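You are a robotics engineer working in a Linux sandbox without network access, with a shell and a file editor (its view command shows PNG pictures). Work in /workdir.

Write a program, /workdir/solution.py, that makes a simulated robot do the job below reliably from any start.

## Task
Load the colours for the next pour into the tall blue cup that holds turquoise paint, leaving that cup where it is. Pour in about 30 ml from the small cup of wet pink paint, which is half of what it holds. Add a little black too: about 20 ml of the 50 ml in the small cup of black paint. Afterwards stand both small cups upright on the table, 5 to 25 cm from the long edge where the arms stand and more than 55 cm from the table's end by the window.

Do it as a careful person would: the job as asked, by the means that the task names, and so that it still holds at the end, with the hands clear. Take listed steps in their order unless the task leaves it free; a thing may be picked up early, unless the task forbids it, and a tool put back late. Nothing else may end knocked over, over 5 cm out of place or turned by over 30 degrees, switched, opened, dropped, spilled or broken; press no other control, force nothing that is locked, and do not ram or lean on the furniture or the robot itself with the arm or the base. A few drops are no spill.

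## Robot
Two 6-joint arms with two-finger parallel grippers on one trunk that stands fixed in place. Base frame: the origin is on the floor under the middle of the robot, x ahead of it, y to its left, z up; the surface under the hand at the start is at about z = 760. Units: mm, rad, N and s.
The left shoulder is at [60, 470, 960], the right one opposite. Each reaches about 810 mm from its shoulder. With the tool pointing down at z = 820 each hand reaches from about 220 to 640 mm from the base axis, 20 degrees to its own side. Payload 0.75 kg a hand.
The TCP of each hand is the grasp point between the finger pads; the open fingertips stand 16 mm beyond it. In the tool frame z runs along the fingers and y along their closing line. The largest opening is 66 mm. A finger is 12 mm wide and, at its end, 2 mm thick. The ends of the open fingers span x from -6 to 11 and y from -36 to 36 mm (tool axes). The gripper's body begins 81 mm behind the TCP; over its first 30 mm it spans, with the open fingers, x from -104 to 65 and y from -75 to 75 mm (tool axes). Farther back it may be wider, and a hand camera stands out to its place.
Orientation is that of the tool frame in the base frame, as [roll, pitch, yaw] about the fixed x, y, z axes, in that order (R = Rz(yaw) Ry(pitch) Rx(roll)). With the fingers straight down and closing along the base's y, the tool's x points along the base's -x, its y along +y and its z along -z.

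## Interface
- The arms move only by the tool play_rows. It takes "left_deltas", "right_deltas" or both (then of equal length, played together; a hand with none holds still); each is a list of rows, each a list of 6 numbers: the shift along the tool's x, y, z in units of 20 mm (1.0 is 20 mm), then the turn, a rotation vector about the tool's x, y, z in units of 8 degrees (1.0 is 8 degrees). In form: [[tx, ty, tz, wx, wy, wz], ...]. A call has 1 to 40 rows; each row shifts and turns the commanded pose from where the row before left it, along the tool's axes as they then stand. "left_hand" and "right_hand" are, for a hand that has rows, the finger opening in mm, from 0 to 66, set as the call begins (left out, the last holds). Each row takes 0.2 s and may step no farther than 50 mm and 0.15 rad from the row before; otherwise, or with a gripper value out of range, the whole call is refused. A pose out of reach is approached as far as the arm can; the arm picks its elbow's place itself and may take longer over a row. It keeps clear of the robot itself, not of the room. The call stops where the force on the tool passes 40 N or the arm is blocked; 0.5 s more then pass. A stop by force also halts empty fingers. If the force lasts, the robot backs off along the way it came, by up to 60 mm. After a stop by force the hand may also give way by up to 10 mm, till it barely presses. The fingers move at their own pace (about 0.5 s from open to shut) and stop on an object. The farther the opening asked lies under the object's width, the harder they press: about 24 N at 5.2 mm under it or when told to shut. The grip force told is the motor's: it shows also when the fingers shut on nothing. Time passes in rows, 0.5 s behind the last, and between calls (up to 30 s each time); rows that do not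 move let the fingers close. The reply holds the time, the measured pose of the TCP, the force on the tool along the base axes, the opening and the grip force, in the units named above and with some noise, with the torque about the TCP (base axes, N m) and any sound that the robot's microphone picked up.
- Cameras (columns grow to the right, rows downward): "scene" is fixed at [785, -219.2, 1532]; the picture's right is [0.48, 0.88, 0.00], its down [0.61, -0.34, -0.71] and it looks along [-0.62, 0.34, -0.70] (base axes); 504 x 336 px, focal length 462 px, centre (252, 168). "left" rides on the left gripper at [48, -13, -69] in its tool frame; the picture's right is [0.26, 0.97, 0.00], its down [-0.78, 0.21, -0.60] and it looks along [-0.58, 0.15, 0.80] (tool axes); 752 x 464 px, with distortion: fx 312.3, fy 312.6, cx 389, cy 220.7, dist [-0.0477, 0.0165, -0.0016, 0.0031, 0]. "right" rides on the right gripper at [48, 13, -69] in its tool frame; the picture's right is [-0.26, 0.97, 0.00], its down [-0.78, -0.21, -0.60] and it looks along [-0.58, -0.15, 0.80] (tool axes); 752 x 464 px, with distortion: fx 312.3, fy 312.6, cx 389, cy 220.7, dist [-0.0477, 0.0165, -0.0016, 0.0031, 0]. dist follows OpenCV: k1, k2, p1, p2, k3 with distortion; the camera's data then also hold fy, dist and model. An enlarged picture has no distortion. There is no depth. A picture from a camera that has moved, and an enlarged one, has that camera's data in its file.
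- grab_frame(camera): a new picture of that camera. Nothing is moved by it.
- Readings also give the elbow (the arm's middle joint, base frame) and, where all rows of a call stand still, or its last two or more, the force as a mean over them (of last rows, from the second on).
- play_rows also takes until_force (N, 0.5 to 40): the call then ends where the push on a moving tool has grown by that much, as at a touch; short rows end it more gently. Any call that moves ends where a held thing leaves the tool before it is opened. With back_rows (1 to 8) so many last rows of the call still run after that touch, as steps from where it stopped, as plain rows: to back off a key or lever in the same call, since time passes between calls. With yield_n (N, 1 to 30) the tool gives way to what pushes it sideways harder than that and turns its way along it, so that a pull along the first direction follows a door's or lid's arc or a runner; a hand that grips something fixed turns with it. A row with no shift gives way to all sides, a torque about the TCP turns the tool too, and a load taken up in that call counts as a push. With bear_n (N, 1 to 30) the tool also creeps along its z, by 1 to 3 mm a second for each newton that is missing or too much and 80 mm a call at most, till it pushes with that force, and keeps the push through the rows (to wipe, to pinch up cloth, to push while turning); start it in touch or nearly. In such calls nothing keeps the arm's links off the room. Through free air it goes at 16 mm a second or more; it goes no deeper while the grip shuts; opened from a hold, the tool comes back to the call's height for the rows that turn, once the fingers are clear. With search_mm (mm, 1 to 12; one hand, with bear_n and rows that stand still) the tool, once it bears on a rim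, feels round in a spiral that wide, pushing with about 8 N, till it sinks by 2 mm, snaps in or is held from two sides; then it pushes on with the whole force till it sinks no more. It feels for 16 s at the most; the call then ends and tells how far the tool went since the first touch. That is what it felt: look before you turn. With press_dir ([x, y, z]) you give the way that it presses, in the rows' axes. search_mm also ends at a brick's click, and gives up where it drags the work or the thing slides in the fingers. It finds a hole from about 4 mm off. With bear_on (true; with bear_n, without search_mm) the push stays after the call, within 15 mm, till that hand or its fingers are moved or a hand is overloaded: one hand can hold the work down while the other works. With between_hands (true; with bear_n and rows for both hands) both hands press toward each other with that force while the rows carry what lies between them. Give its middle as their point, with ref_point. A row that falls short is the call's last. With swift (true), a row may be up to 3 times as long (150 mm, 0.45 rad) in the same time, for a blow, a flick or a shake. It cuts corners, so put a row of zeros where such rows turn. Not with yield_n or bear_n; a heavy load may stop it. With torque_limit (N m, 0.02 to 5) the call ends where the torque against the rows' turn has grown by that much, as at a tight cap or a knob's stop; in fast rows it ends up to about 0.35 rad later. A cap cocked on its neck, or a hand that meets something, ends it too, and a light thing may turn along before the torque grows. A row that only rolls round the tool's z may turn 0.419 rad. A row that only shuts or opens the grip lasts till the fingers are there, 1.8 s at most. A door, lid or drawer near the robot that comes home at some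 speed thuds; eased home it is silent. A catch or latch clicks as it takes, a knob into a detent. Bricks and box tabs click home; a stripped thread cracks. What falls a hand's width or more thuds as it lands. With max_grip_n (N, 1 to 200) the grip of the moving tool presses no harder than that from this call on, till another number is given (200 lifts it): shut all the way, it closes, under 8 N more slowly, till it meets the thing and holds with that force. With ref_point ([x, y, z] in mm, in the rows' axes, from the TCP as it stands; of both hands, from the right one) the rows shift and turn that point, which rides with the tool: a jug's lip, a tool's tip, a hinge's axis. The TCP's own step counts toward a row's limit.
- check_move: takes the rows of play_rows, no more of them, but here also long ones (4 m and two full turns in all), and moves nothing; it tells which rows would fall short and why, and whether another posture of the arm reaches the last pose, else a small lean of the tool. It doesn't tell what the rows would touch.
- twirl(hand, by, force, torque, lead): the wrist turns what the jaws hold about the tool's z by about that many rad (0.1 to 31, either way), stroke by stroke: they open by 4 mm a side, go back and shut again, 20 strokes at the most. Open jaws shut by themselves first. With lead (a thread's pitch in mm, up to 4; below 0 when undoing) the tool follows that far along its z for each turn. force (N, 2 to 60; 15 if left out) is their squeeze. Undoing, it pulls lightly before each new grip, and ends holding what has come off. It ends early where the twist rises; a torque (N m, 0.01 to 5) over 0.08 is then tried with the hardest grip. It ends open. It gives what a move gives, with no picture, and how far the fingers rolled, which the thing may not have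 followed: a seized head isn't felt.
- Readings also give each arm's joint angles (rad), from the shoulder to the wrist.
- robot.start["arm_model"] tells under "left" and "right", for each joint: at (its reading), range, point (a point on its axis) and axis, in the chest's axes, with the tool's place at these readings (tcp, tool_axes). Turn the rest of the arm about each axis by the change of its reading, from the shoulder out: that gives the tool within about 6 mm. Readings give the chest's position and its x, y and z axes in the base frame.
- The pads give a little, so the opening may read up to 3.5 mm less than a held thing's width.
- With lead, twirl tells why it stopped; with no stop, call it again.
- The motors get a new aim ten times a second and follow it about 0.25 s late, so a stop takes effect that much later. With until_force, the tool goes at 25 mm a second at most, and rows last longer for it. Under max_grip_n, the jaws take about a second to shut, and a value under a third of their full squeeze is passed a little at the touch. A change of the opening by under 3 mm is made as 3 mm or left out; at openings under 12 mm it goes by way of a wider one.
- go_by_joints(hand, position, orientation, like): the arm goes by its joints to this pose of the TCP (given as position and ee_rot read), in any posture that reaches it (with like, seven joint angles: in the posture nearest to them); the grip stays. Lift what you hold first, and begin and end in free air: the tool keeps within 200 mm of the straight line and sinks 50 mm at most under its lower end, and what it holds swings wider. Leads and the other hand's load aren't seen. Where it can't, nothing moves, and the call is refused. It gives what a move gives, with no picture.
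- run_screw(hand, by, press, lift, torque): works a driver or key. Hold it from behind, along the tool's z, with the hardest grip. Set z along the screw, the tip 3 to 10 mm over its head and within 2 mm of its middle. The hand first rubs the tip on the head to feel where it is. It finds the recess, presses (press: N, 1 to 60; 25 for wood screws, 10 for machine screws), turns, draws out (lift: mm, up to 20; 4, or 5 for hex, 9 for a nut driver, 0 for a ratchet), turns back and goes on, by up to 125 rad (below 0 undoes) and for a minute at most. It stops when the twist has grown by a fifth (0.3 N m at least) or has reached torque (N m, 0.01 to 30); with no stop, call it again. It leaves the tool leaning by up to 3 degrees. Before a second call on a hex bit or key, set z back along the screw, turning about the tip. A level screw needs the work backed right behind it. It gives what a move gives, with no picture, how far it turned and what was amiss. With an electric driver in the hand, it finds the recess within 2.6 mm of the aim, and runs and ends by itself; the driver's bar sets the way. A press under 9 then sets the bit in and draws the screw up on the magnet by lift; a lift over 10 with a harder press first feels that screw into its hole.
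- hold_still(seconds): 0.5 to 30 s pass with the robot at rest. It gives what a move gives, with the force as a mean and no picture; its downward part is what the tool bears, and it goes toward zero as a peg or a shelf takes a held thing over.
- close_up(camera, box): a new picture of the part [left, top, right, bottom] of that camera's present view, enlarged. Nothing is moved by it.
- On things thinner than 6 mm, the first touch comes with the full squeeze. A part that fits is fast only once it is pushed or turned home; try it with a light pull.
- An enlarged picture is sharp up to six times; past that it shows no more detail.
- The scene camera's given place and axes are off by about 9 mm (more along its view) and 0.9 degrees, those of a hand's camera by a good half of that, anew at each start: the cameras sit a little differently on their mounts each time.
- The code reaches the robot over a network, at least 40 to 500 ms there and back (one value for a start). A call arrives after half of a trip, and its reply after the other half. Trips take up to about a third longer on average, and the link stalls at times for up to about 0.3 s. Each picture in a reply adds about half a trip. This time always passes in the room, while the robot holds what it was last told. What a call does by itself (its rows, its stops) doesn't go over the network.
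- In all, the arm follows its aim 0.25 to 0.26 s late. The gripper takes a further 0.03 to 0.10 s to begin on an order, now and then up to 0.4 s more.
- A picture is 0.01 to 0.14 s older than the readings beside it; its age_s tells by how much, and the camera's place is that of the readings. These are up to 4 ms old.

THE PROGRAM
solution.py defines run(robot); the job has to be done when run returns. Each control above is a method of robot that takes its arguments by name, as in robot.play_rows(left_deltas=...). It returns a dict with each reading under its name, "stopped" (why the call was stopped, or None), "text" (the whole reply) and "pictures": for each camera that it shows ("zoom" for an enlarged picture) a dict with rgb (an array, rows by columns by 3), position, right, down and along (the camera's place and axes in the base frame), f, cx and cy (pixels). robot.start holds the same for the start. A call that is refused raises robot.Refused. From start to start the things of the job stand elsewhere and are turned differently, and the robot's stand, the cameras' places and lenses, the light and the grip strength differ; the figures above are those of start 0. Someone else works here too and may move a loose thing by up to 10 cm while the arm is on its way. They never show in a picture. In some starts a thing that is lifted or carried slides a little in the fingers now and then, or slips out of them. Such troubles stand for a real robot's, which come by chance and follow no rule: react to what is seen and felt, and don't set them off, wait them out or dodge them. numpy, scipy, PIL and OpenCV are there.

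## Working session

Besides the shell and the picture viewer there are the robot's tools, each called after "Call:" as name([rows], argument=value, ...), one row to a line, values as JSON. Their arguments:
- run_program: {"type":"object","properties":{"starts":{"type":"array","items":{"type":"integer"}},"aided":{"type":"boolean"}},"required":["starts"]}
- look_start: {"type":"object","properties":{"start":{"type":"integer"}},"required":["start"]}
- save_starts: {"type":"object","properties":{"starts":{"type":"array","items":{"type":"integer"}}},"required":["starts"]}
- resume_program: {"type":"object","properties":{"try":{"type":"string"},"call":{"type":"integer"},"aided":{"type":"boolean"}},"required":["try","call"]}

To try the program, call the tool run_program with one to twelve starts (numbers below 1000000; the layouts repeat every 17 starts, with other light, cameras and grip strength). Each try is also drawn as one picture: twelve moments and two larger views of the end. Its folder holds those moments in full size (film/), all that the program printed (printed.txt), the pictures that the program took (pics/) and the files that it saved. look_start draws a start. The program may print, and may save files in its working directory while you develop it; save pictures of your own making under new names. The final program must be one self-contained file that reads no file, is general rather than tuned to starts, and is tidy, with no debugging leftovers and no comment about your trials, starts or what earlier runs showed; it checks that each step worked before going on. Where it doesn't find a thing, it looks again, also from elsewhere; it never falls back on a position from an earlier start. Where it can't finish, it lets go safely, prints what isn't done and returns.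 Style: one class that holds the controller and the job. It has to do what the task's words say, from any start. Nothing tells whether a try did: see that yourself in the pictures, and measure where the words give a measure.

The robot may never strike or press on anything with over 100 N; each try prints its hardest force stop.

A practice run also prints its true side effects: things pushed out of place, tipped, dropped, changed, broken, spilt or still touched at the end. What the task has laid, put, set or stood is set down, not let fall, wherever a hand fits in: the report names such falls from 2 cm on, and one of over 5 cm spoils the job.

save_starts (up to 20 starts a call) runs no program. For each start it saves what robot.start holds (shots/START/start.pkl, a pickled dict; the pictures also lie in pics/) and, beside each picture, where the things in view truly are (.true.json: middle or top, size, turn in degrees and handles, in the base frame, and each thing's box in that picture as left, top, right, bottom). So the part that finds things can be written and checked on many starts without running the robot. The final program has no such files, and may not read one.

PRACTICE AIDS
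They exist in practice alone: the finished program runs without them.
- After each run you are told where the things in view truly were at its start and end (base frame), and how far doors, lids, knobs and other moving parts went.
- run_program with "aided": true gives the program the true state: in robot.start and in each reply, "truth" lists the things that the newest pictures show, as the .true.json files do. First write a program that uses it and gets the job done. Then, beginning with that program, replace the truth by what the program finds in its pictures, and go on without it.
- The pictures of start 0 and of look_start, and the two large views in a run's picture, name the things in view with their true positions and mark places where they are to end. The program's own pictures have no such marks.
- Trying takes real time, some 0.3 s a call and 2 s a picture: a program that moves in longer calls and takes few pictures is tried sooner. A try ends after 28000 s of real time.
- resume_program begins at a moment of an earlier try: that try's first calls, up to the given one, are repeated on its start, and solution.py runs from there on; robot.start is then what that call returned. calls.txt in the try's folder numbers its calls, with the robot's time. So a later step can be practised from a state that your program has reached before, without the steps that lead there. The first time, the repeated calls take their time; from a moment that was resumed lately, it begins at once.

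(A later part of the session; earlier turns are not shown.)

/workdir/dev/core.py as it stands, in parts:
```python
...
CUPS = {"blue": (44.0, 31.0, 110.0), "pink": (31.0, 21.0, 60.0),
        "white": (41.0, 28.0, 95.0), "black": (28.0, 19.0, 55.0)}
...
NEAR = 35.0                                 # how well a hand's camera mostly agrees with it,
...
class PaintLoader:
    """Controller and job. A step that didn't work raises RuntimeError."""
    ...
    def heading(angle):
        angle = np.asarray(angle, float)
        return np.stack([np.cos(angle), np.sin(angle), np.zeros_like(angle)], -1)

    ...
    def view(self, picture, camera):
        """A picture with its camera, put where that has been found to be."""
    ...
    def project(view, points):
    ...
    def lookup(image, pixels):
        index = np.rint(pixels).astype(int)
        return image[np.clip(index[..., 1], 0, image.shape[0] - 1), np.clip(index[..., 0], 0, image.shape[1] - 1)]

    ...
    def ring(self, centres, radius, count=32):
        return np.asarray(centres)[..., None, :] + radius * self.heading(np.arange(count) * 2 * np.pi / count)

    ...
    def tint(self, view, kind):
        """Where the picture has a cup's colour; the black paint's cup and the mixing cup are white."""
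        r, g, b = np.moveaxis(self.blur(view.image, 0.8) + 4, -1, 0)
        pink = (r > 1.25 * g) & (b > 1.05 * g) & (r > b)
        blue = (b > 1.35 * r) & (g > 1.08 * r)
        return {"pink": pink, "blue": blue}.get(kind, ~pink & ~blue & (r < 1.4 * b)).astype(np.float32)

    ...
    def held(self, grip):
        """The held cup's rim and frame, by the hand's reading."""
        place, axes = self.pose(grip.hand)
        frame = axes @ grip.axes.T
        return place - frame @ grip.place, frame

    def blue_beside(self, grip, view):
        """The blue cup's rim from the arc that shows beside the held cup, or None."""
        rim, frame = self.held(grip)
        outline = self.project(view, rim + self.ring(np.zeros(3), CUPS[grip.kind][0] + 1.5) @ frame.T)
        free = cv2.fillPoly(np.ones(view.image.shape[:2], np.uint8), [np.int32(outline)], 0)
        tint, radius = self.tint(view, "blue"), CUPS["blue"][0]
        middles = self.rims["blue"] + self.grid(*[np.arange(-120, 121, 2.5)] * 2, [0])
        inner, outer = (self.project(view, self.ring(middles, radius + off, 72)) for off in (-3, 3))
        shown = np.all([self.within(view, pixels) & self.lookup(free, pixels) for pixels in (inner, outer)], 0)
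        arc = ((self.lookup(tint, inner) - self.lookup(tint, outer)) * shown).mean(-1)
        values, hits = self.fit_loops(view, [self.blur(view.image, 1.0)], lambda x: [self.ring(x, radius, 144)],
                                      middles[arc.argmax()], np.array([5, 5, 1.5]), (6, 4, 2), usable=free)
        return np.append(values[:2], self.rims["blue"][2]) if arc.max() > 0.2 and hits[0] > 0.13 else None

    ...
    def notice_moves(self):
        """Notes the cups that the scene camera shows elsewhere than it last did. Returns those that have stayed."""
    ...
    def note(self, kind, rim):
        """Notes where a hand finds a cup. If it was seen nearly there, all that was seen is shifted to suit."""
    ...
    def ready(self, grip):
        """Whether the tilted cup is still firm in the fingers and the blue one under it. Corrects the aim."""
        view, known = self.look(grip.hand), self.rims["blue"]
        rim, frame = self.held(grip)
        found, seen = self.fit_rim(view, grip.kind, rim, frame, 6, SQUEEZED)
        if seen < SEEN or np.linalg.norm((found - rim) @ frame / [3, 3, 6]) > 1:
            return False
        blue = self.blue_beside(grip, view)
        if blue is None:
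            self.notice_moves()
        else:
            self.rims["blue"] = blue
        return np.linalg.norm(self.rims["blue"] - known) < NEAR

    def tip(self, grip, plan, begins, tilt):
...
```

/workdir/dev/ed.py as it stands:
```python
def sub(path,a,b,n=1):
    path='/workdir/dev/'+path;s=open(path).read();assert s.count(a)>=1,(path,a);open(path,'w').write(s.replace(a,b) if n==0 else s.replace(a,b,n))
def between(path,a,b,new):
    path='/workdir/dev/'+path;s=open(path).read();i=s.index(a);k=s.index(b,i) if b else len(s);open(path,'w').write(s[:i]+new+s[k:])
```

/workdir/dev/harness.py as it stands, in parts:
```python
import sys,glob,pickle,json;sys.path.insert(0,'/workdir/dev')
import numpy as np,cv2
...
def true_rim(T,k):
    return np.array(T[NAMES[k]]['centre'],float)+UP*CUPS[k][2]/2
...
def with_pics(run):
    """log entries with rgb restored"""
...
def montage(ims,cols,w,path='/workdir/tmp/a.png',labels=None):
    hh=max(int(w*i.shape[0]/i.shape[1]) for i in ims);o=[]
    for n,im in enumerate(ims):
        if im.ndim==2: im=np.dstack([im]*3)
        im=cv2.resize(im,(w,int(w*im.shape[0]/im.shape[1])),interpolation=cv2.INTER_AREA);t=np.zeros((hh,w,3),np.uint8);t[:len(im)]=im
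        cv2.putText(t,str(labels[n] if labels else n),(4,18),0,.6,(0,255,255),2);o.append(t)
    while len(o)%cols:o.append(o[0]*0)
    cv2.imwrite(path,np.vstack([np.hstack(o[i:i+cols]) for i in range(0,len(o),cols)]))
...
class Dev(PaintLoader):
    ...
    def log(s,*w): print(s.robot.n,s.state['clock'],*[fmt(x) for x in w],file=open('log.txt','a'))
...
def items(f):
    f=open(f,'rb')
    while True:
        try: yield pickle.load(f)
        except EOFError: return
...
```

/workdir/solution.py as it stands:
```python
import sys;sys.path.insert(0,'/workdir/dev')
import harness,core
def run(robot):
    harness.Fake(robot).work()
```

View /workdir/tmp/a.png

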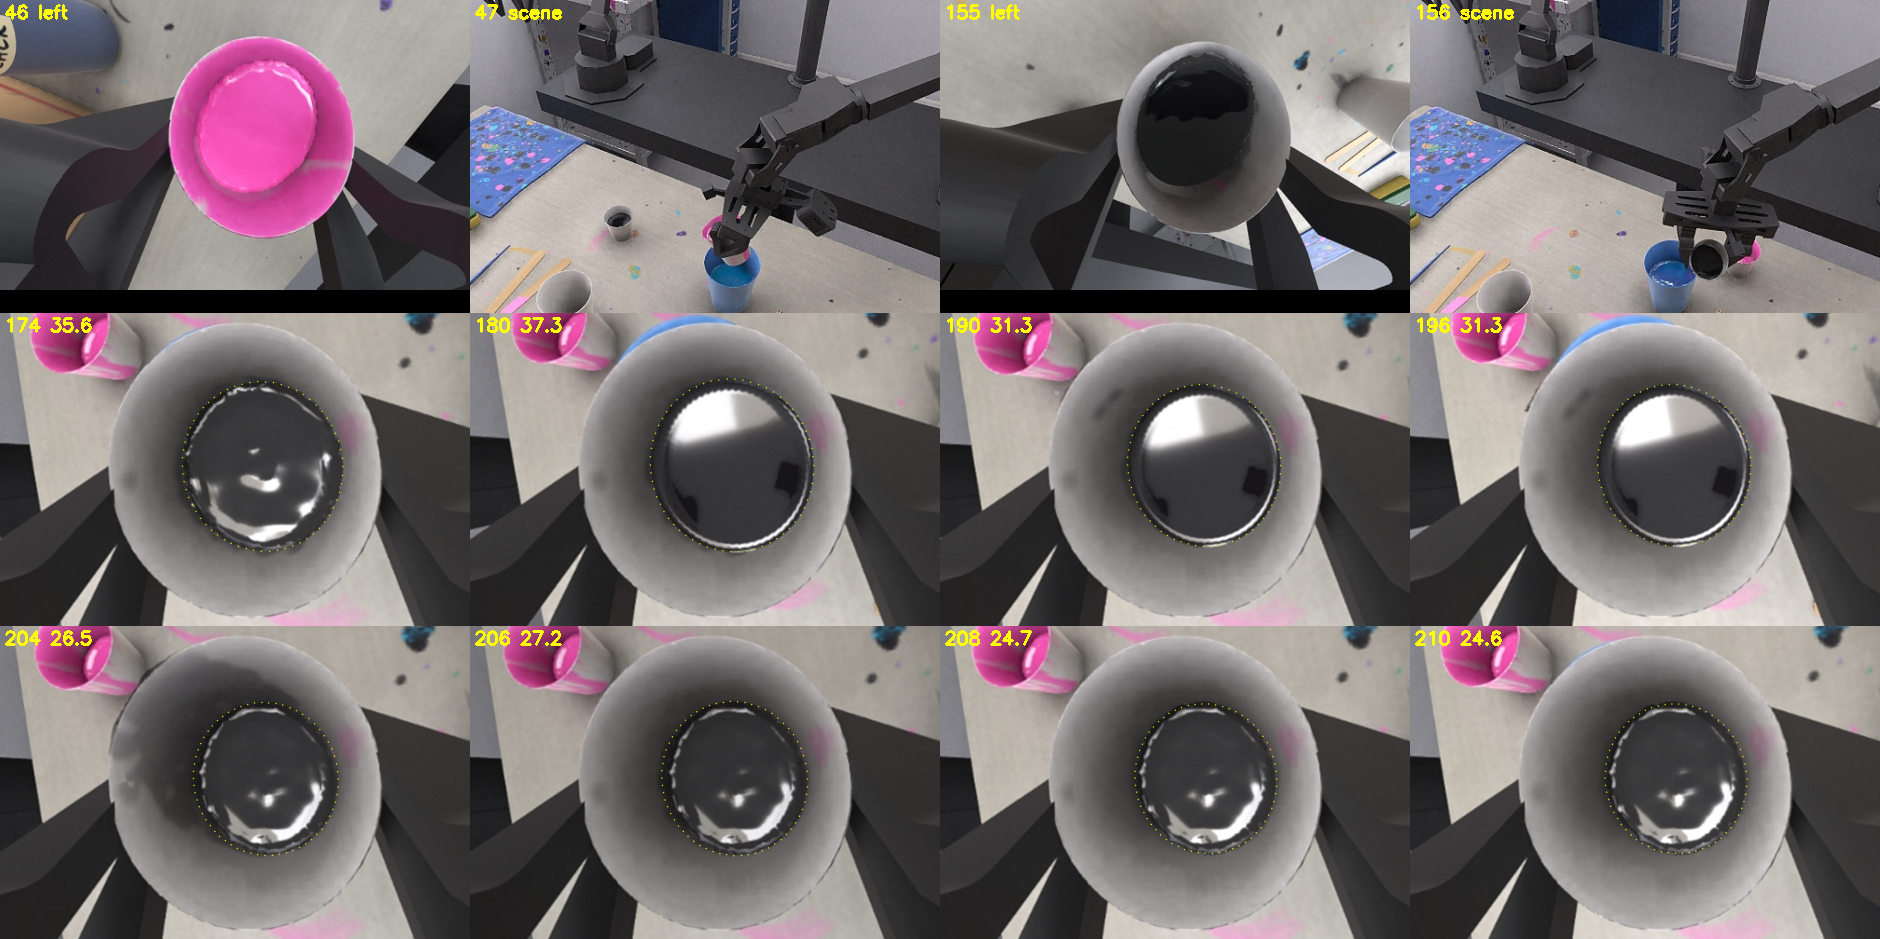

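```bash
cd /workdir; cat > tmp/e2.py <<'E'
import sys;sys.path.insert(0,'/workdir/dev')
from ed import sub,between
f='core.py'
sub(f,'''        if blue is None:
            self.notice_moves()
        else:
            self.rims["blue"] = blue
        return np.linalg.norm(self.rims["blue"] - known) < NEAR
''','''        if blue is None:
            inside = self.project(view, self.ring(known, 0.7 * CUPS["blue"][0]))
            return self.lookup(self.tint(view, "blue"), inside).mean() > 0.1
        self.rims["blue"] = blue
        return np.linalg.norm(blue - known) < NEAR
''')
E
python3 tmp/e2.py
cat > tmp/w7.py <<'E'
import sys,os;sys.path.insert(0,'/workdir/dev')
from harness import *
for run,ns in (('016_start0',(40,51)),('015_start0',(38,49)),('015_start36',(36,49,60)),('018_start9',(70,87))):
    L=with_pics(run);s=PaintLoader(SimpleNamespace(start=L[0][3]));T={}
    for n,name,kw,d in L:
        s.state.update(d);note(T,d)
        if n in ns:
            (c,p),=d['pictures'].items();view=s.view(p,c);k=true_rim(T,'blue');t=s.tint(view,'blue')
            for r in (0,15,25,45,70):
                v=[s.lookup(t,s.project(view,s.ring(k+r*s.heading(a),0.7*44))).mean() for a in np.arange(12)*np.pi/6];print(r,'%.2f..%.2f'%(min(v),max(v)),end=' | ')
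            print(run,n)
E
python3 tmp/w7.py
python3 - <<'E'
import glob,re
for r in sorted(glob.glob('/workdir/runs/01[4-9]*')):
    try: t=open(r+'/printed.txt').read();l=open(r+'/log.txt').read()
    except: continue
    print(r[-11:],re.findall(r'(\w+) cup holds (\d+) of its (\d+)',t).__len__(),' '.join(f'{k[0]}{int(b)-int(a)}' for k,a,b in re.findall(r'(\w+) cup holds (\d+) of its (\d+)',t)),'|',' '.join(f'{a}/{b}' for a,b in re.findall(r'tilt - read ([\d.]+) true (\w+)',l)))
E
```

```text
0 0.41..0.41 | 15 0.06..0.53 | 25 0.00..0.62 | 45 0.00..0.88 | 70 0.00..0.78 | 016_start0 40
0 0.31..0.31 | 15 0.16..0.47 | 25 0.00..0.56 | 45 0.00..0.59 | 70 0.00..0.44 | 016_start0 51
0 0.41..0.41 | 15 0.00..0.56 | 25 0.00..0.62 | 45 0.00..0.88 | 70 0.00..0.78 | 015_start0 38
0 0.34..0.34 | 15 0.19..0.53 | 25 0.00..0.59 | 45 0.00..0.72 | 70 0.00..0.53 | 015_start0 49
0 0.59..0.59 | 15 0.34..0.72 | 25 0.22..0.84 | 45 0.00..0.84 | 70 0.00..0.66 | 015_start36 36
0 0.66..0.66 | 15 0.50..0.88 | 25 0.25..0.78 | 45 0.19..0.62 | 70 0.00..0.50 | 015_start36 49
0 0.78..0.78 | 15 0.53..0.94 | 25 0.34..0.78 | 45 0.22..0.62 | 70 0.00..0.44 | 015_start36 60
0 0.56..0.56 | 15 0.41..0.72 | 25 0.25..0.78 | 45 0.00..1.00 | 70 0.00..0.72 | 018_start9 70
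0 0.56..0.56 | 15 0.38..0.72 | 25 0.31..0.94 | 45 0.00..0.75 | 70 0.00..0.47 | 018_start9 87
/016_start0 0  | 
016_start46 0  | 
016_start47 0  | 
016_start48 0  | 
016_start49 0  | 
016_start50 0  | 
/017_start1 6 p12 p28 p34 b14 b14 b19 | 52.0/50 61.0/59 62.3/61 48.1/48 51.9/51 55.5/54
017_start10 4 p22 p29 b12 b20 | 52.4/54 56.2/58 47.7/47 53.3/53
017_start13 5 p21 p23 p29 b17 b22 | 52.5/52 56.7/57 60.1/60 48.6/53 50.8/55
017_start16 2 p19 p33 | 52.8/55 58.5/60
/017_start5 1 p21 | 52.7/55
/017_start8 8 p16 p25 p23 p25 p29 b16 b17 b19 | 51.9/51 58.8/56 52.0/52 55.9/56 58.6/58 48.4/52 50.5/50 52.3/52
018_start12 6 p21 p28 p31 b13 b18 b21 | 52.1/54 56.8/59 58.2/60 48.3/49 53.6/54 55.1/55
018_start15 5 p12 p28 p32 b12 b19 | 52.4/51 61.2/60 62.3/61 47.8/49 53.0/54
018_start16 4 p19 p29 b14 b20 | 52.6/54 58.2/60 48.5/50 52.4/54
/018_start2 4 p11 p28 b14 b19 | 52.2/51 61.3/60 48.4/50 52.5/54
/018_start5 3 p29 b12 b20 | 52.5/58 48.9/49 53.8/54
/018_start6 5 p17 p29 b10 b17 b20 | 52.2/53 58.9/60 48.3/47 54.9/53 56.7/55
/018_start7 4 p10 p29 b9 b20 | 52.5/51 62.2/61 48.0/47 55.7/55
/018_start9 4 p16 p28 b13 b19 | 52.3/53 59.1/60 48.2/49 53.7/54
/019_start0 4 p9 p28 b11 b19 | 52.4/50 62.7/61 46.9/47 52.9/53
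019_start15 4 p7 p29 b18 b23 | 52.2/48 63.7/60 48.4/52 50.3/56
/019_start5 6 p23 p27 p28 p29 b12 b19 | 52.2/55 55.7/58 57.3/57 59.0/58 48.6/49 53.6/54
/019_start6 6 p16 p28 p30 b12 b17 b23 | 51.9/53 58.9/59 60.0/60 48.2/48 52.8/53 54.9/55
/019_start7 7 p2 p12 p28 p31 b0 b10 b18 | 52.4/51 60.9/60 62.0/60 48.3/48 54.6/54
/019_start9 5 p15 p28 b1 b11 b19 | 52.1/52 59.4/60 47.7/48 53.4/54
```

```bash
cd /workdir; cat > tmp/e3.py <<'E'
import sys;sys.path.insert(0,'/workdir/dev')
from ed import sub,between
f='core.py'
sub(f,'''    def blue_beside(self, grip, view):
        """The blue cup's rim from the arc that shows beside the held cup, or None."""
        rim, frame = self.held(grip)
        outline = self.project(view, rim + self.ring(np.zeros(3), CUPS[grip.kind][0] + 1.5) @ frame.T)
        free = cv2.fillPoly(np.ones(view.image.shape[:2], np.uint8), [np.int32(outline)], 0)
        tint, radius = self.tint(view, "blue"), CUPS["blue"][0]
''','''    def uncovered(self, grip, view):
        """The part of the hand's picture that the held cup leaves free."""
        rim, frame = self.held(grip)
        outline = self.project(view, rim + self.ring(np.zeros(3), CUPS[grip.kind][0] + 1.5) @ frame.T)
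        return cv2.fillPoly(np.ones(view.image.shape[:2], np.uint8), [np.int32(outline)], 0)

    def blue_beside(self, grip, view):
        """The blue cup's rim from the arc that shows beside the held cup, or None."""
        free, tint, radius = self.uncovered(grip, view), self.tint(view, "blue"), CUPS["blue"][0]
''')
sub(f,'''        if blue is None:
            inside = self.project(view, self.ring(known, 0.7 * CUPS["blue"][0]))
            return self.lookup(self.tint(view, "blue"), inside).mean() > 0.1
''','''        if blue is None:    # too little of its rim shows, so its colour has to do
            inside = self.project(view, self.ring(known, 0.8 * CUPS["blue"][0]))
            shown = self.lookup(self.uncovered(grip, view), inside).sum()
            return self.lookup(self.tint(view, "blue"), inside).sum() >= 0.4 * shown
''')
E
python3 tmp/e3.py
cat > tmp/w7.py <<'E'
import sys,os;sys.path.insert(0,'/workdir/dev')
from harness import *
def show(s,view,k,free,tag):
    t=s.tint(view,'blue')
    for r in (0,15,25,45,70):
        v=[]
        for a in np.arange(12)*np.pi/6:
            p=s.project(view,s.ring(k+r*s.heading(a),0.8*44));n=s.lookup(free,p).sum();v.append(s.lookup(t,p).sum()/n if n else 9)
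        print(r,'%.2f pass %d'%(min(v),sum(np.array(v)>=0.4)),end=' | ')
    print(tag)
for run,ns in (('016_start0',(40,51)),('015_start0',(38,49)),('015_start36',(36,49,60))):
    L=with_pics(run);s=PaintLoader(SimpleNamespace(start=L[0][3]));T={}
    for n,name,kw,d in L:
        s.state.update(d);note(T,d)
        if n in ns:
            (c,p),=d['pictures'].items();view=s.view(p,c);k=true_rim(T,'blue')
            m=s.tint(view,'pink').astype(np.uint8);_,lb,st,_=cv2.connectedComponentsWithStats(m);m=(lb==1+st[1:,4].argmax()).astype(np.uint8)
            free=1-cv2.dilate(cv2.fillPoly(m*0,[cv2.convexHull(cv2.findNonZero(m))],1),np.ones((15,15),np.uint8))
            show(s,view,k,free,(run,n))
for f in sorted(glob.glob('/workdir/tmp/rp/*/blue.pkl')):
  for run,n,view,grip,(rim,frame),known,true,what in items(f):
    if what=='tip':
        view.image=view.image.astype(np.float32);s.held=lambda g:(rim,frame);show(s,view,true,s.uncovered(grip,view),(run,n))
E
python3 tmp/w7.py | awk 'NR<8 || NR%3==0'
```

```text
0 1.62 pass 12 | 15 0.82 pass 12 | 25 0.47 pass 12 | 45 0.25 pass 9 | 70 0.00 pass 7 | ('016_start0', 40)
0 1.62 pass 12 | 15 0.54 pass 12 | 25 0.31 pass 11 | 45 0.15 pass 7 | 70 0.00 pass 5 | ('016_start0', 51)
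0 1.86 pass 12 | 15 0.82 pass 12 | 25 0.50 pass 12 | 45 0.25 pass 9 | 70 0.00 pass 6 | ('015_start0', 38)
0 1.44 pass 12 | 15 0.54 pass 12 | 25 0.44 pass 12 | 45 0.25 pass 8 | 70 0.00 pass 7 | ('015_start0', 49)
0 1.00 pass 12 | 15 0.48 pass 12 | 25 0.26 pass 8 | 45 0.17 pass 7 | 70 0.00 pass 3 | ('015_start36', 36)
0 0.95 pass 12 | 15 0.52 pass 12 | 25 0.25 pass 11 | 45 0.22 pass 7 | 70 0.16 pass 2 | ('015_start36', 49)
0 1.04 pass 12 | 15 0.52 pass 12 | 25 0.44 pass 12 | 45 0.33 pass 8 | 70 0.00 pass 2 | ('015_start36', 60)
0 1.00 pass 12 | 15 0.71 pass 12 | 25 0.52 pass 12 | 45 0.33 pass 9 | 70 0.00 pass 6 | ('018_start12', 93)
0 1.11 pass 12 | 15 0.48 pass 12 | 25 0.36 pass 11 | 45 0.30 pass 8 | 70 0.07 pass 5 | ('018_start12', 223)
0 1.04 pass 12 | 15 0.58 pass 12 | 25 0.48 pass 12 | 45 0.36 pass 11 | 70 0.00 pass 4 | ('018_start15', 94)
0 0.72 pass 12 | 15 0.41 pass 12 | 25 0.41 pass 12 | 45 0.28 pass 8 | 70 0.00 pass 4 | ('018_start15', 209)
0 1.00 pass 12 | 15 0.59 pass 12 | 25 0.40 pass 12 | 45 0.34 pass 10 | 70 0.07 pass 5 | ('018_start16', 142)
0 1.00 pass 12 | 15 0.58 pass 12 | 25 0.48 pass 12 | 45 0.32 pass 11 | 70 0.10 pass 3 | ('018_start2', 88)
0 0.88 pass 12 | 15 0.46 pass 12 | 25 0.40 pass 12 | 45 0.30 pass 9 | 70 0.00 pass 4 | ('018_start5', 68)
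0 1.06 pass 12 | 15 0.58 pass 12 | 25 0.41 pass 12 | 45 0.31 pass 7 | 70 0.00 pass 5 | ('018_start6', 103)
0 1.00 pass 12 | 15 0.66 pass 12 | 25 0.53 pass 12 | 45 0.44 pass 12 | 70 0.16 pass 7 | ('018_start6', 190)
0 0.81 pass 12 | 15 0.46 pass 12 | 25 0.42 pass 12 | 45 0.28 pass 8 | 70 0.00 pass 3 | ('018_start7', 90)
0 1.00 pass 12 | 15 0.67 pass 12 | 25 0.45 pass 12 | 45 0.31 pass 9 | 70 0.00 pass 5 | ('018_start9', 70)
0 1.05 pass 12 | 15 0.55 pass 12 | 25 0.43 pass 12 | 45 0.34 pass 9 | 70 0.00 pass 3 | ('018_start9', 186)
```

```bash
cd /workdir; sed -i 's/inside).sum() >= 0.4 \* shown/inside).sum() >= 0.35 * shown/' dev/core.py; cp solution.py dev/stub.py; cp dev/core.py solution.py; awk 'length>120' solution.py; python3 -m pyflakes solution.py 2>&1 | head; python3 -c "import solution"
```

```text
python3.13: No module named pyflakes
```

Call:
run_program(starts=[51,52,53,54,55,56,57,58,59])

```text
start 51: the program ran to its end; ended at 604 s after 241 calls; force stops 0; side effects: none; picture: runs/020_start51/film.png
truly, at the start (base frame, mm): used cup with dried pink paint middle [337.0, 358.0, 790.0], turned -115.0 degrees; blue rinsing cup middle [447.0, 109.0, 815.0], turned 21.0 degrees; table front edge top [405.0, 500.0, 760.0], turned -90.0 degrees; small paint cup middle [337.0, -91.0, 788.0], turned -13.0 degrees; black paint bottle nozzle cap middle [627.0, 200.0, 978.0], turned -105.0 degrees; black paint bottle middle [627.0, 200.0, 864.0], turned -105.0 degrees
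truly, at the end (base frame, mm): used cup with dried pink paint middle [384.0, 370.0, 790.0], turned -141.0 degrees; blue rinsing cup middle [447.0, 109.0, 815.0], turned 21.0 degrees; table front edge top [405.0, 500.0, 760.0], turned -90.0 degrees; small paint cup middle [442.0, 508.0, 788.0], turned -17.0 degrees; microfibre cloth middle [401.0, -431.0, 762.0], its own corners [[245.0, -262.0, 740.0], [246.0, -585.0, 737.0], [556.0, -593.0, 763.0], [558.0, -270.0, 765.0]], 100% lying open
The pink cup holds 43 of its 59 ml.
The pink cup holds 34 of its 59 ml.
The pink cup holds 34 of its 59 ml.
The pink cup holds 34 of its 59 ml.
Trouble: the pink cup has slid too far in the fingers.
The pink cup holds 34 of its 59 ml.
The pink cup holds 34 of its 59 ml.
The pink cup holds 34 of its 59 ml.
The pink cup holds 32 of its 59 ml.
The pink cup holds 30 of its 59 ml.
The black cup holds 38 of its 49 ml.
The black cup holds 30 of its 49 ml.
Poured 29 ml of pink paint.
Poured 19 ml of black paint.

start 52: the program ran to its end; ended at 310 s after 139 calls; force stops 0; side effects: none; picture: runs/020_start52/film.png
truly, at the start (base frame, mm): used cup with dried pink paint middle [377.0, 145.0, 790.0], turned 150.0 degrees; blue rinsing cup middle [505.0, 43.0, 815.0], turned -48.0 degrees; table front edge top [405.0, 400.0, 760.0], turned -90.0 degrees; small paint cup middle [399.0, -89.0, 788.0], turned 147.0 degrees; black paint bottle nozzle cap middle [674.0, 100.0, 978.0], turned -105.0 degrees
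truly, at the end (base frame, mm): used cup with dried pink paint middle [413.0, 172.0, 790.0], turned 121.0 degrees; blue rinsing cup middle [505.0, 43.0, 815.0], turned -48.0 degrees; table front edge top [405.0, 400.0, 760.0], turned -90.0 degrees; small paint cup middle [397.0, -40.0, 788.0], turned 151.0 degrees; microfibre cloth middle [401.0, -531.0, 762.0], its own corners [[245.0, -362.0, 740.0], [245.0, -685.0, 737.0], [556.0, -693.0, 763.0], [558.0, -370.0, 765.0]], 100% lying open
The pink cup holds 45 of its 60 ml.
The pink cup holds 33 of its 60 ml.
The pink cup holds 26 of its 60 ml.
The black cup holds 28 of its 49 ml.
Poured 34 ml of pink paint.
Poured 21 ml of black paint.

start 53: the program ran to its end; ended at 450 s after 186 calls; force stops 0; side effects: none; picture: runs/020_start53/film.png
truly, at the start (base frame, mm): used cup with dried pink paint middle [643.0, -363.0, 790.0], turned -55.0 degrees; blue rinsing cup middle [484.0, -600.0, 815.0], turned -153.0 degrees; table front edge top [781.0, -286.0, 760.0], turned -135.0 degrees; small paint cup middle [373.0, -559.0, 788.0], turned 155.0 degrees
truly, at the end (base frame, mm): used cup with dried pink paint middle [642.0, -375.0, 790.0], turned -60.0 degrees; blue rinsing cup middle [484.0, -600.0, 815.0], turned -153.0 degrees; table front edge top [781.0, -286.0, 760.0], turned -135.0 degrees; small paint cup middle [545.0, -476.0, 788.0], turned 161.0 degrees
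The pink cup holds 49 of its 60 ml.
The pink cup holds 30 of its 60 ml.
The black cup holds 35 of its 49 ml.
The black cup holds 32 of its 49 ml.
The black cup holds 32 of its 49 ml.
The black cup holds 31 of its 49 ml.
Poured 30 ml of pink paint.
Poured 18 ml of black paint.

start 54: the program ran to its end; ended at 427 s after 155 calls; force stops 0; side effects: none; picture: runs/020_start54/film.png
truly, at the start (base frame, mm): used cup with dried pink paint middle [480.0, 265.0, 790.0], turned 0.0 degrees; blue rinsing cup middle [444.0, 142.0, 815.0], turned -54.0 degrees; table front edge top [405.0, 500.0, 760.0], turned -90.0 degrees; small paint cup middle [312.0, -60.0, 788.0], turned 130.0 degrees; black paint bottle nozzle cap middle [609.0, 200.0, 978.0], turned -105.0 degrees; black paint bottle middle [609.0, 200.0, 864.0], turned -105.0 degrees
truly, at the end (base frame, mm): used cup with dried pink paint middle [440.0, 320.0, 790.0], turned 25.0 degrees; blue rinsing cup middle [444.0, 142.0, 815.0], turned -54.0 degrees; small paint cup middle [366.0, 422.0, 788.0], turned -177.0 degrees; microfibre cloth middle [401.0, -431.0, 762.0], its own corners [[245.0, -262.0, 740.0], [246.0, -585.0, 737.0], [556.0, -593.0, 763.0], [558.0, -270.0, 765.0]], 100% lying open; black paint bottle nozzle cap middle [609.0, 200.0, 978.0], turned -105.0 degrees
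The pink cup holds 44 of its 59 ml.
The pink cup holds 32 of its 59 ml.
The pink cup holds 28 of its 59 ml.
The black cup holds 40 of its 48 ml.
The black cup holds 26 of its 48 ml.
Poured 31 ml of pink paint.
Poured 23 ml of black paint.

start 55: the program ran to its end; ended at 429 s after 171 calls; force stops 0; side effects: none; picture: runs/020_start55/film.png
truly, at the start (base frame, mm): used cup with dried pink paint middle [381.0, 348.0, 790.0], turned 18.0 degrees; blue rinsing cup middle [353.0, 210.0, 815.0], turned -86.0 degrees; table front edge top [355.0, 550.0, 760.0], turned -90.0 degrees; small paint cup middle [308.0, -79.0, 788.0], turned -151.0 degrees; microfibre cloth middle [351.0, -381.0, 762.0], its own corners [[195.0, -212.0, 740.0], [196.0, -535.0, 737.0], [506.0, -543.0, 763.0], [508.0, -220.0, 765.0]], 100% lying open; kitchen scale tare button middle [564.0, -495.0, 779.0], slid to -0.0 (shut 0.0, open 2.0); black paint bottle nozzle cap middle [551.0, 250.0, 978.0], turned -105.0 degrees; kitchen scale middle [650.0, -440.0, 769.0], turned -90.0 degrees; sponge middle [564.0, -268.0, 776.0]; black paint bottle middle [551.0, 250.0, 864.0], turned -105.0 degrees
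truly, at the end (base frame, mm): used cup with dried pink paint middle [368.0, 373.0, 790.0], turned 24.0 degrees; blue rinsing cup middle [353.0, 210.0, 815.0], turned -86.0 degrees; table front edge top [355.0, 550.0, 760.0], turned -90.0 degrees; small paint cup middle [322.0, 508.0, 788.0], turned -131.0 degrees; microfibre cloth middle [351.0, -381.0, 762.0], its own corners [[195.0, -212.0, 740.0], [196.0, -535.0, 737.0], [506.0, -543.0, 763.0], [508.0, -220.0, 765.0]], 100% lying open; black paint bottle nozzle cap middle [551.0, 250.0, 978.0], turned -105.0 degrees; black paint bottle middle [551.0, 250.0, 864.0], turned -105.0 degrees; kitchen scale tare button middle [564.0, -495.0, 779.0], slid to -0.0 (shut 0.0, open 2.0)
truly, parts that move: kitchen scale tare button slides from 0 (shut) to 2 (open) mm: -0 at the start, -0 to -0 on the way, -0 at the end
The pink cup holds 48 of its 59 ml.
The pink cup holds 32 of its 59 ml.
The pink cup holds 28 of its 59 ml.
The black cup holds 33 of its 46 ml.
The black cup holds 29 of its 46 ml.
The black cup holds 26 of its 46 ml.
Poured 31 ml of pink paint.
Poured 20 ml of black paint.

start 56: the program ran to its end; ended at 423 s after 190 calls; force stops 1, the hardest at 44 N; side effects: none; picture: runs/020_start56/film.png
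truly, at the start (base frame, mm): used cup with dried pink paint middle [418.0, 341.0, 790.0], turned 66.0 degrees; blue rinsing cup middle [514.0, 98.0, 815.0], turned 29.0 degrees; small paint cup middle [331.0, 18.0, 788.0], turned -178.0 degrees; black paint bottle nozzle cap middle [643.0, 200.0, 978.0], turned -105.0 degrees
truly, at the end (base frame, mm): used cup with dried pink paint middle [404.0, 349.0, 790.0], turned 69.0 degrees; blue rinsing cup middle [514.0, 98.0, 815.0], turned 29.0 degrees; small paint cup middle [363.0, 47.0, 788.0], turned -166.0 degrees; microfibre cloth middle [401.0, -431.0, 762.0], its own corners [[245.0, -262.0, 740.0], [246.0, -585.0, 737.0], [556.0, -593.0, 763.0], [558.0, -270.0, 765.0]], 100% lying open
The pink cup holds 42 of its 59 ml.
The pink cup holds 31 of its 59 ml.
Trouble: the black cup isn't seen standing upright.
Trouble: the left hand didn't get there: stopped in row 1 (left hand): the force on the tool passed its limit at 44 N (the readings are from after the stop); the commanded pose is now the measured one.
The black cup holds 37 of its 49 ml.
The black cup holds 29 of its 49 ml.
Poured 29 ml of pink paint.
Poured 19 ml of black paint.

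start 57: the program ran to its end; ended at 376 s after 192 calls; force stops 0; side effects: none; picture: runs/020_start57/film.png
truly, at the start (base frame, mm): used cup with dried pink paint middle [473.0, 148.0, 790.0], turned -67.0 degrees; blue rinsing cup middle [532.0, -52.0, 815.0], turned -164.0 degrees; table front edge top [455.0, 350.0, 760.0], turned -90.0 degrees; small paint cup middle [500.0, -189.0, 788.0], turned -162.0 degrees
truly, at the end (base frame, mm): used cup with dried pink paint middle [432.0, 57.0, 790.0], turned -43.0 degrees; blue rinsing cup middle [532.0, -52.0, 815.0], turned -164.0 degrees; small paint cup middle [424.0, -135.0, 788.0], turned -151.0 degrees; microfibre cloth middle [451.0, -581.0, 762.0], its own corners [[295.0, -412.0, 740.0], [296.0, -735.0, 737.0], [606.0, -743.0, 763.0], [608.0, -420.0, 765.0]], 100% lying open
The pink cup holds 45 of its 60 ml.
The pink cup holds 33 of its 60 ml.
The pink cup holds 28 of its 60 ml.
The black cup holds 39 of its 48 ml.
The black cup holds 29 of its 48 ml.
Poured 31 ml of pink paint.
Poured 18 ml of black paint.

start 58: the program ran to its end; ended at 392 s after 155 calls; force stops 0; side effects: none; picture: runs/020_start58/film.png
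truly, at the start (base frame, mm): used cup with dried pink paint middle [425.0, 310.0, 790.0], turned -137.0 degrees; blue rinsing cup middle [500.0, 118.0, 815.0], turned -133.0 degrees; table front edge top [405.0, 500.0, 760.0], turned -90.0 degrees; small paint cup middle [301.0, -34.0, 788.0], turned 169.0 degrees; black paint bottle nozzle cap middle [700.0, 280.0, 978.0], turned -105.0 degrees; black paint bottle middle [700.0, 280.0, 864.0], turned -105.0 degrees
truly, at the end (base frame, mm): used cup with dried pink paint middle [421.0, 304.0, 790.0], turned -145.0 degrees; blue rinsing cup middle [500.0, 118.0, 815.0], turned -133.0 degrees; table front edge top [405.0, 500.0, 760.0], turned -90.0 degrees; small paint cup middle [386.0, 434.0, 788.0], turned -174.0 degrees; microfibre cloth middle [401.0, -431.0, 762.0], its own corners [[245.0, -262.0, 740.0], [246.0, -585.0, 737.0], [556.0, -593.0, 763.0], [558.0, -270.0, 765.0]], 100% lying open
The pink cup holds 45 of its 59 ml.
The pink cup holds 32 of its 59 ml.
The pink cup holds 23 of its 59 ml.
The black cup holds 38 of its 49 ml.
The black cup holds 30 of its 49 ml.
Poured 36 ml of pink paint.
Not done: it should be about 30 ml.
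Poured 19 ml of black paint.

start 59: the program ran to its end; ended at 397 s after 146 calls; force stops 0; side effects: none; picture: runs/020_start59/film.png
truly, at the start (base frame, mm): used cup with dried pink paint middle [384.0, 176.0, 790.0], turned 46.0 degrees; blue rinsing cup middle [527.0, 77.0, 815.0], turned -64.0 degrees; table front edge top [405.0, 500.0, 760.0], turned -90.0 degrees; small paint cup middle [436.0, -44.0, 788.0], turned 169.0 degrees; black paint bottle nozzle cap middle [749.0, 200.0, 978.0], turned -105.0 degrees; white mixing cup middle [650.0, 40.0, 808.0], turned -90.0 degrees
truly, at the end (base frame, mm): used cup with dried pink paint middle [412.0, 161.0, 790.0], turned 21.0 degrees; blue rinsing cup middle [527.0, 77.0, 815.0], turned -64.0 degrees; table front edge top [405.0, 500.0, 760.0], turned -90.0 degrees; small paint cup middle [405.0, 1.0, 788.0], turned -176.0 degrees; microfibre cloth middle [401.0, -431.0, 762.0], its own corners [[245.0, -262.0, 740.0], [245.0, -585.0, 737.0], [556.0, -593.0, 763.0], [558.0, -270.0, 765.0]], 100% lying open
The pink cup holds 44 of its 60 ml.
The pink cup holds 32 of its 60 ml.
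The black cup holds 33 of its 48 ml.
The black cup holds 28 of its 48 ml.
Poured 28 ml of pink paint.
Poured 20 ml of black paint.
```

```bash
cd /workdir; cmp solution.py dev/core.py && echo same; cp dev/core.py old/core_020.py; ls runs/020_start56 runs/020_start56/pics | head -30; cut -c1-170 runs/020_start56/calls.txt | sed -n 70,135p
```

```text
same
runs/020_start56:
calls.txt
film
film.png
pics
printed.txt
solution.py

runs/020_start56/pics:
000_left.json
000_left.png
000_right.json
000_right.png
000_scene.json
000_scene.png
003_left.json
003_left.png
006_left.json
006_left.png
008_left.json
008_left.png
012_right.json
012_right.png
014_right.json
014_right.png
017_right.json
017_right.png
018_scene.json
018_scene.png
021_left.json
70 177.2 s grab_frame
71 177.7 s close_up
72 181.1 s play_rows
73 182.7 s play_rows
74 184.6 s play_rows
75 186.7 s play_rows
76 186.9 s grab_frame
77 191.3 s go_by_joints
78 191.5 s grab_frame
79 194.1 s play_rows
80 194.3 s grab_frame
81 197.5 s play_rows
82 197.7 s grab_frame
83 198.2 s close_up
84 201.1 s play_rows
85 201.3 s grab_frame
86 201.8 s close_up
87 205.3 s play_rows
88 206.9 s play_rows
89 208.8 s play_rows
90 210.9 s play_rows
91 213.3 s go_by_joints
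92 213.5 s grab_frame
93 214.3 s grab_frame
94 217.5 s go_by_joints
95 217.7 s grab_frame
96 220.3 s play_rows
97 220.5 s grab_frame
98 223.7 s play_rows
99 223.9 s grab_frame
100 224.4 s close_up
101 227.6 s play_rows
102 227.8 s grab_frame
103 228.3 s close_up
104 232.5 s play_rows
105 234.2 s play_rows
106 234.4 s grab_frame
107 236.9 s play_rows
108 237.1 s grab_frame
109 239.0 s play_rows
110 239.2 s grab_frame
111 240.9 s play_rows
112 241.1 s grab_frame
113 242.8 s play_rows
114 243.0 s grab_frame
115 244.7 s play_rows
116 246.3 s play_rows
117 248.0 s play_rows
118 249.9 s play_rows
119 251.8 s play_rows
120 253.4 s play_rows
121 255.3 s play_rows
122 257.4 s play_rows
123 259.7 s go_by_joints
124 259.9 s grab_frame
125 260.8 s grab_frame
126 264.1 s go_by_joints
127 264.3 s grab_frame
128 266.9 s play_rows
129 267.1 s grab_frame
130 270.1 s play_rows
131 270.3 s grab_frame
132 270.8 s close_up
133 273.5 s play_rows
134 273.7 s grab_frame
135 274.2 s close_up
```

View /workdir/runs/020_start56/film.png

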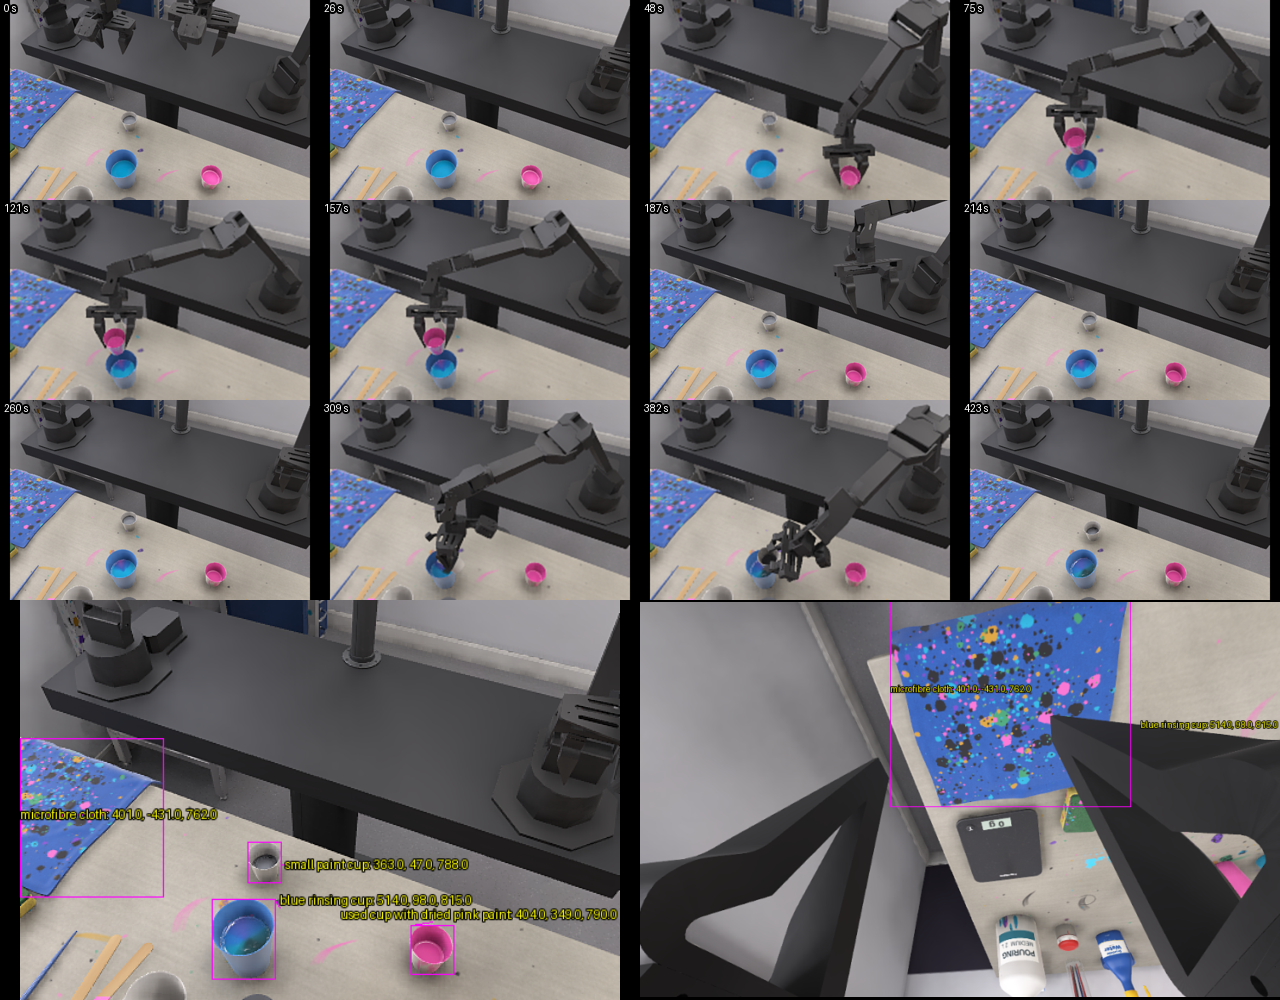

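```bash
cd /workdir; ls runs/020_start56/pics/*.png | xargs -n1 basename | tr '\n' ' '; echo; cat runs/020_start56/pics/021_left.json; cat > tmp/m.py <<'E'
import sys;sys.path.insert(0,'/workdir/dev')
from harness import *
def pics(run):
    """call number -> picture file, for an unaided run"""
    run='/workdir/runs/'+run
    calls=[l.split() for l in open(run+'/calls.txt') if l.split() and l.split()[0].isdigit()]
    ns=[int(c[0]) for c in calls if c[3] in('grab_frame','close_up')]
    fs=[f for f in sorted(glob.glob(run+'/pics/*.png')) if not f.split('/')[-1].startswith('000')]
    assert len(ns)==len(fs),(len(ns),len(fs))
    return dict(zip(ns,fs))
if __name__=='__main__':
    P=pics(sys.argv[1]);a,b=int(sys.argv[2]),int(sys.argv[3]);k=[n for n in P if a<=n<=b]
    montage([cv2.imread(P[n]) for n in k],int(sys.argv[4]),1880//int(sys.argv[4]),labels=k)
E
python3 tmp/m.py 020_start56 80 116 4
```

```text
000_left.png 000_right.png 000_scene.png 003_left.png 006_left.png 008_left.png 012_right.png 014_right.png 017_right.png 018_scene.png 021_left.png 024_left.png 027_left.png 028_zoom.png 032_left.png 034_left.png 038_left.png 041_scene.png 043_left.png 046_left.png 048_left.png 056_left.png 059_left.png 062_left.png 065_left.png 066_scene.png 068_left.png 075_left.png 078_left.png 079_scene.png 082_left.png 089_left.png 090_zoom.png 096_scene.png 098_left.png 100_left.png 103_left.png 104_zoom.png 106_left.png 107_zoom.png 114_scene.png 115_scene.png 117_left.png 119_left.png 121_left.png 122_zoom.png 125_left.png 126_zoom.png 129_left.png 131_left.png 133_left.png 136_left.png 138_left.png 149_scene.png 150_scene.png 152_left.png 154_left.png 156_left.png 157_zoom.png 159_left.png 160_zoom.png 165_left.png 167_left.png 170_left.png 173_scene.png 175_left.png 177_left.png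 179_left.png 185_left.png 188_left.png 190_left.png 193_left.png 194_scene.png 196_left.png 202_left.png 204_left.png 205_scene.png 208_left.png 214_left.png 215_zoom.png 222_scene.png 
{"position": [391.0, 350.3, 1149.5], "right": [0.5971, -0.7862, 0.159], "down": [-0.7966, -0.6046, 0.0023], "along": [0.0943, -0.128, -0.9873], "f": 312.3, "cx": 389.0, "cy": 220.7, "fy": 312.6, "dist": [-0.0477, 0.0165, -0.0016, 0.0031, 0], "model": "radial", "age_s": 0.045}
```

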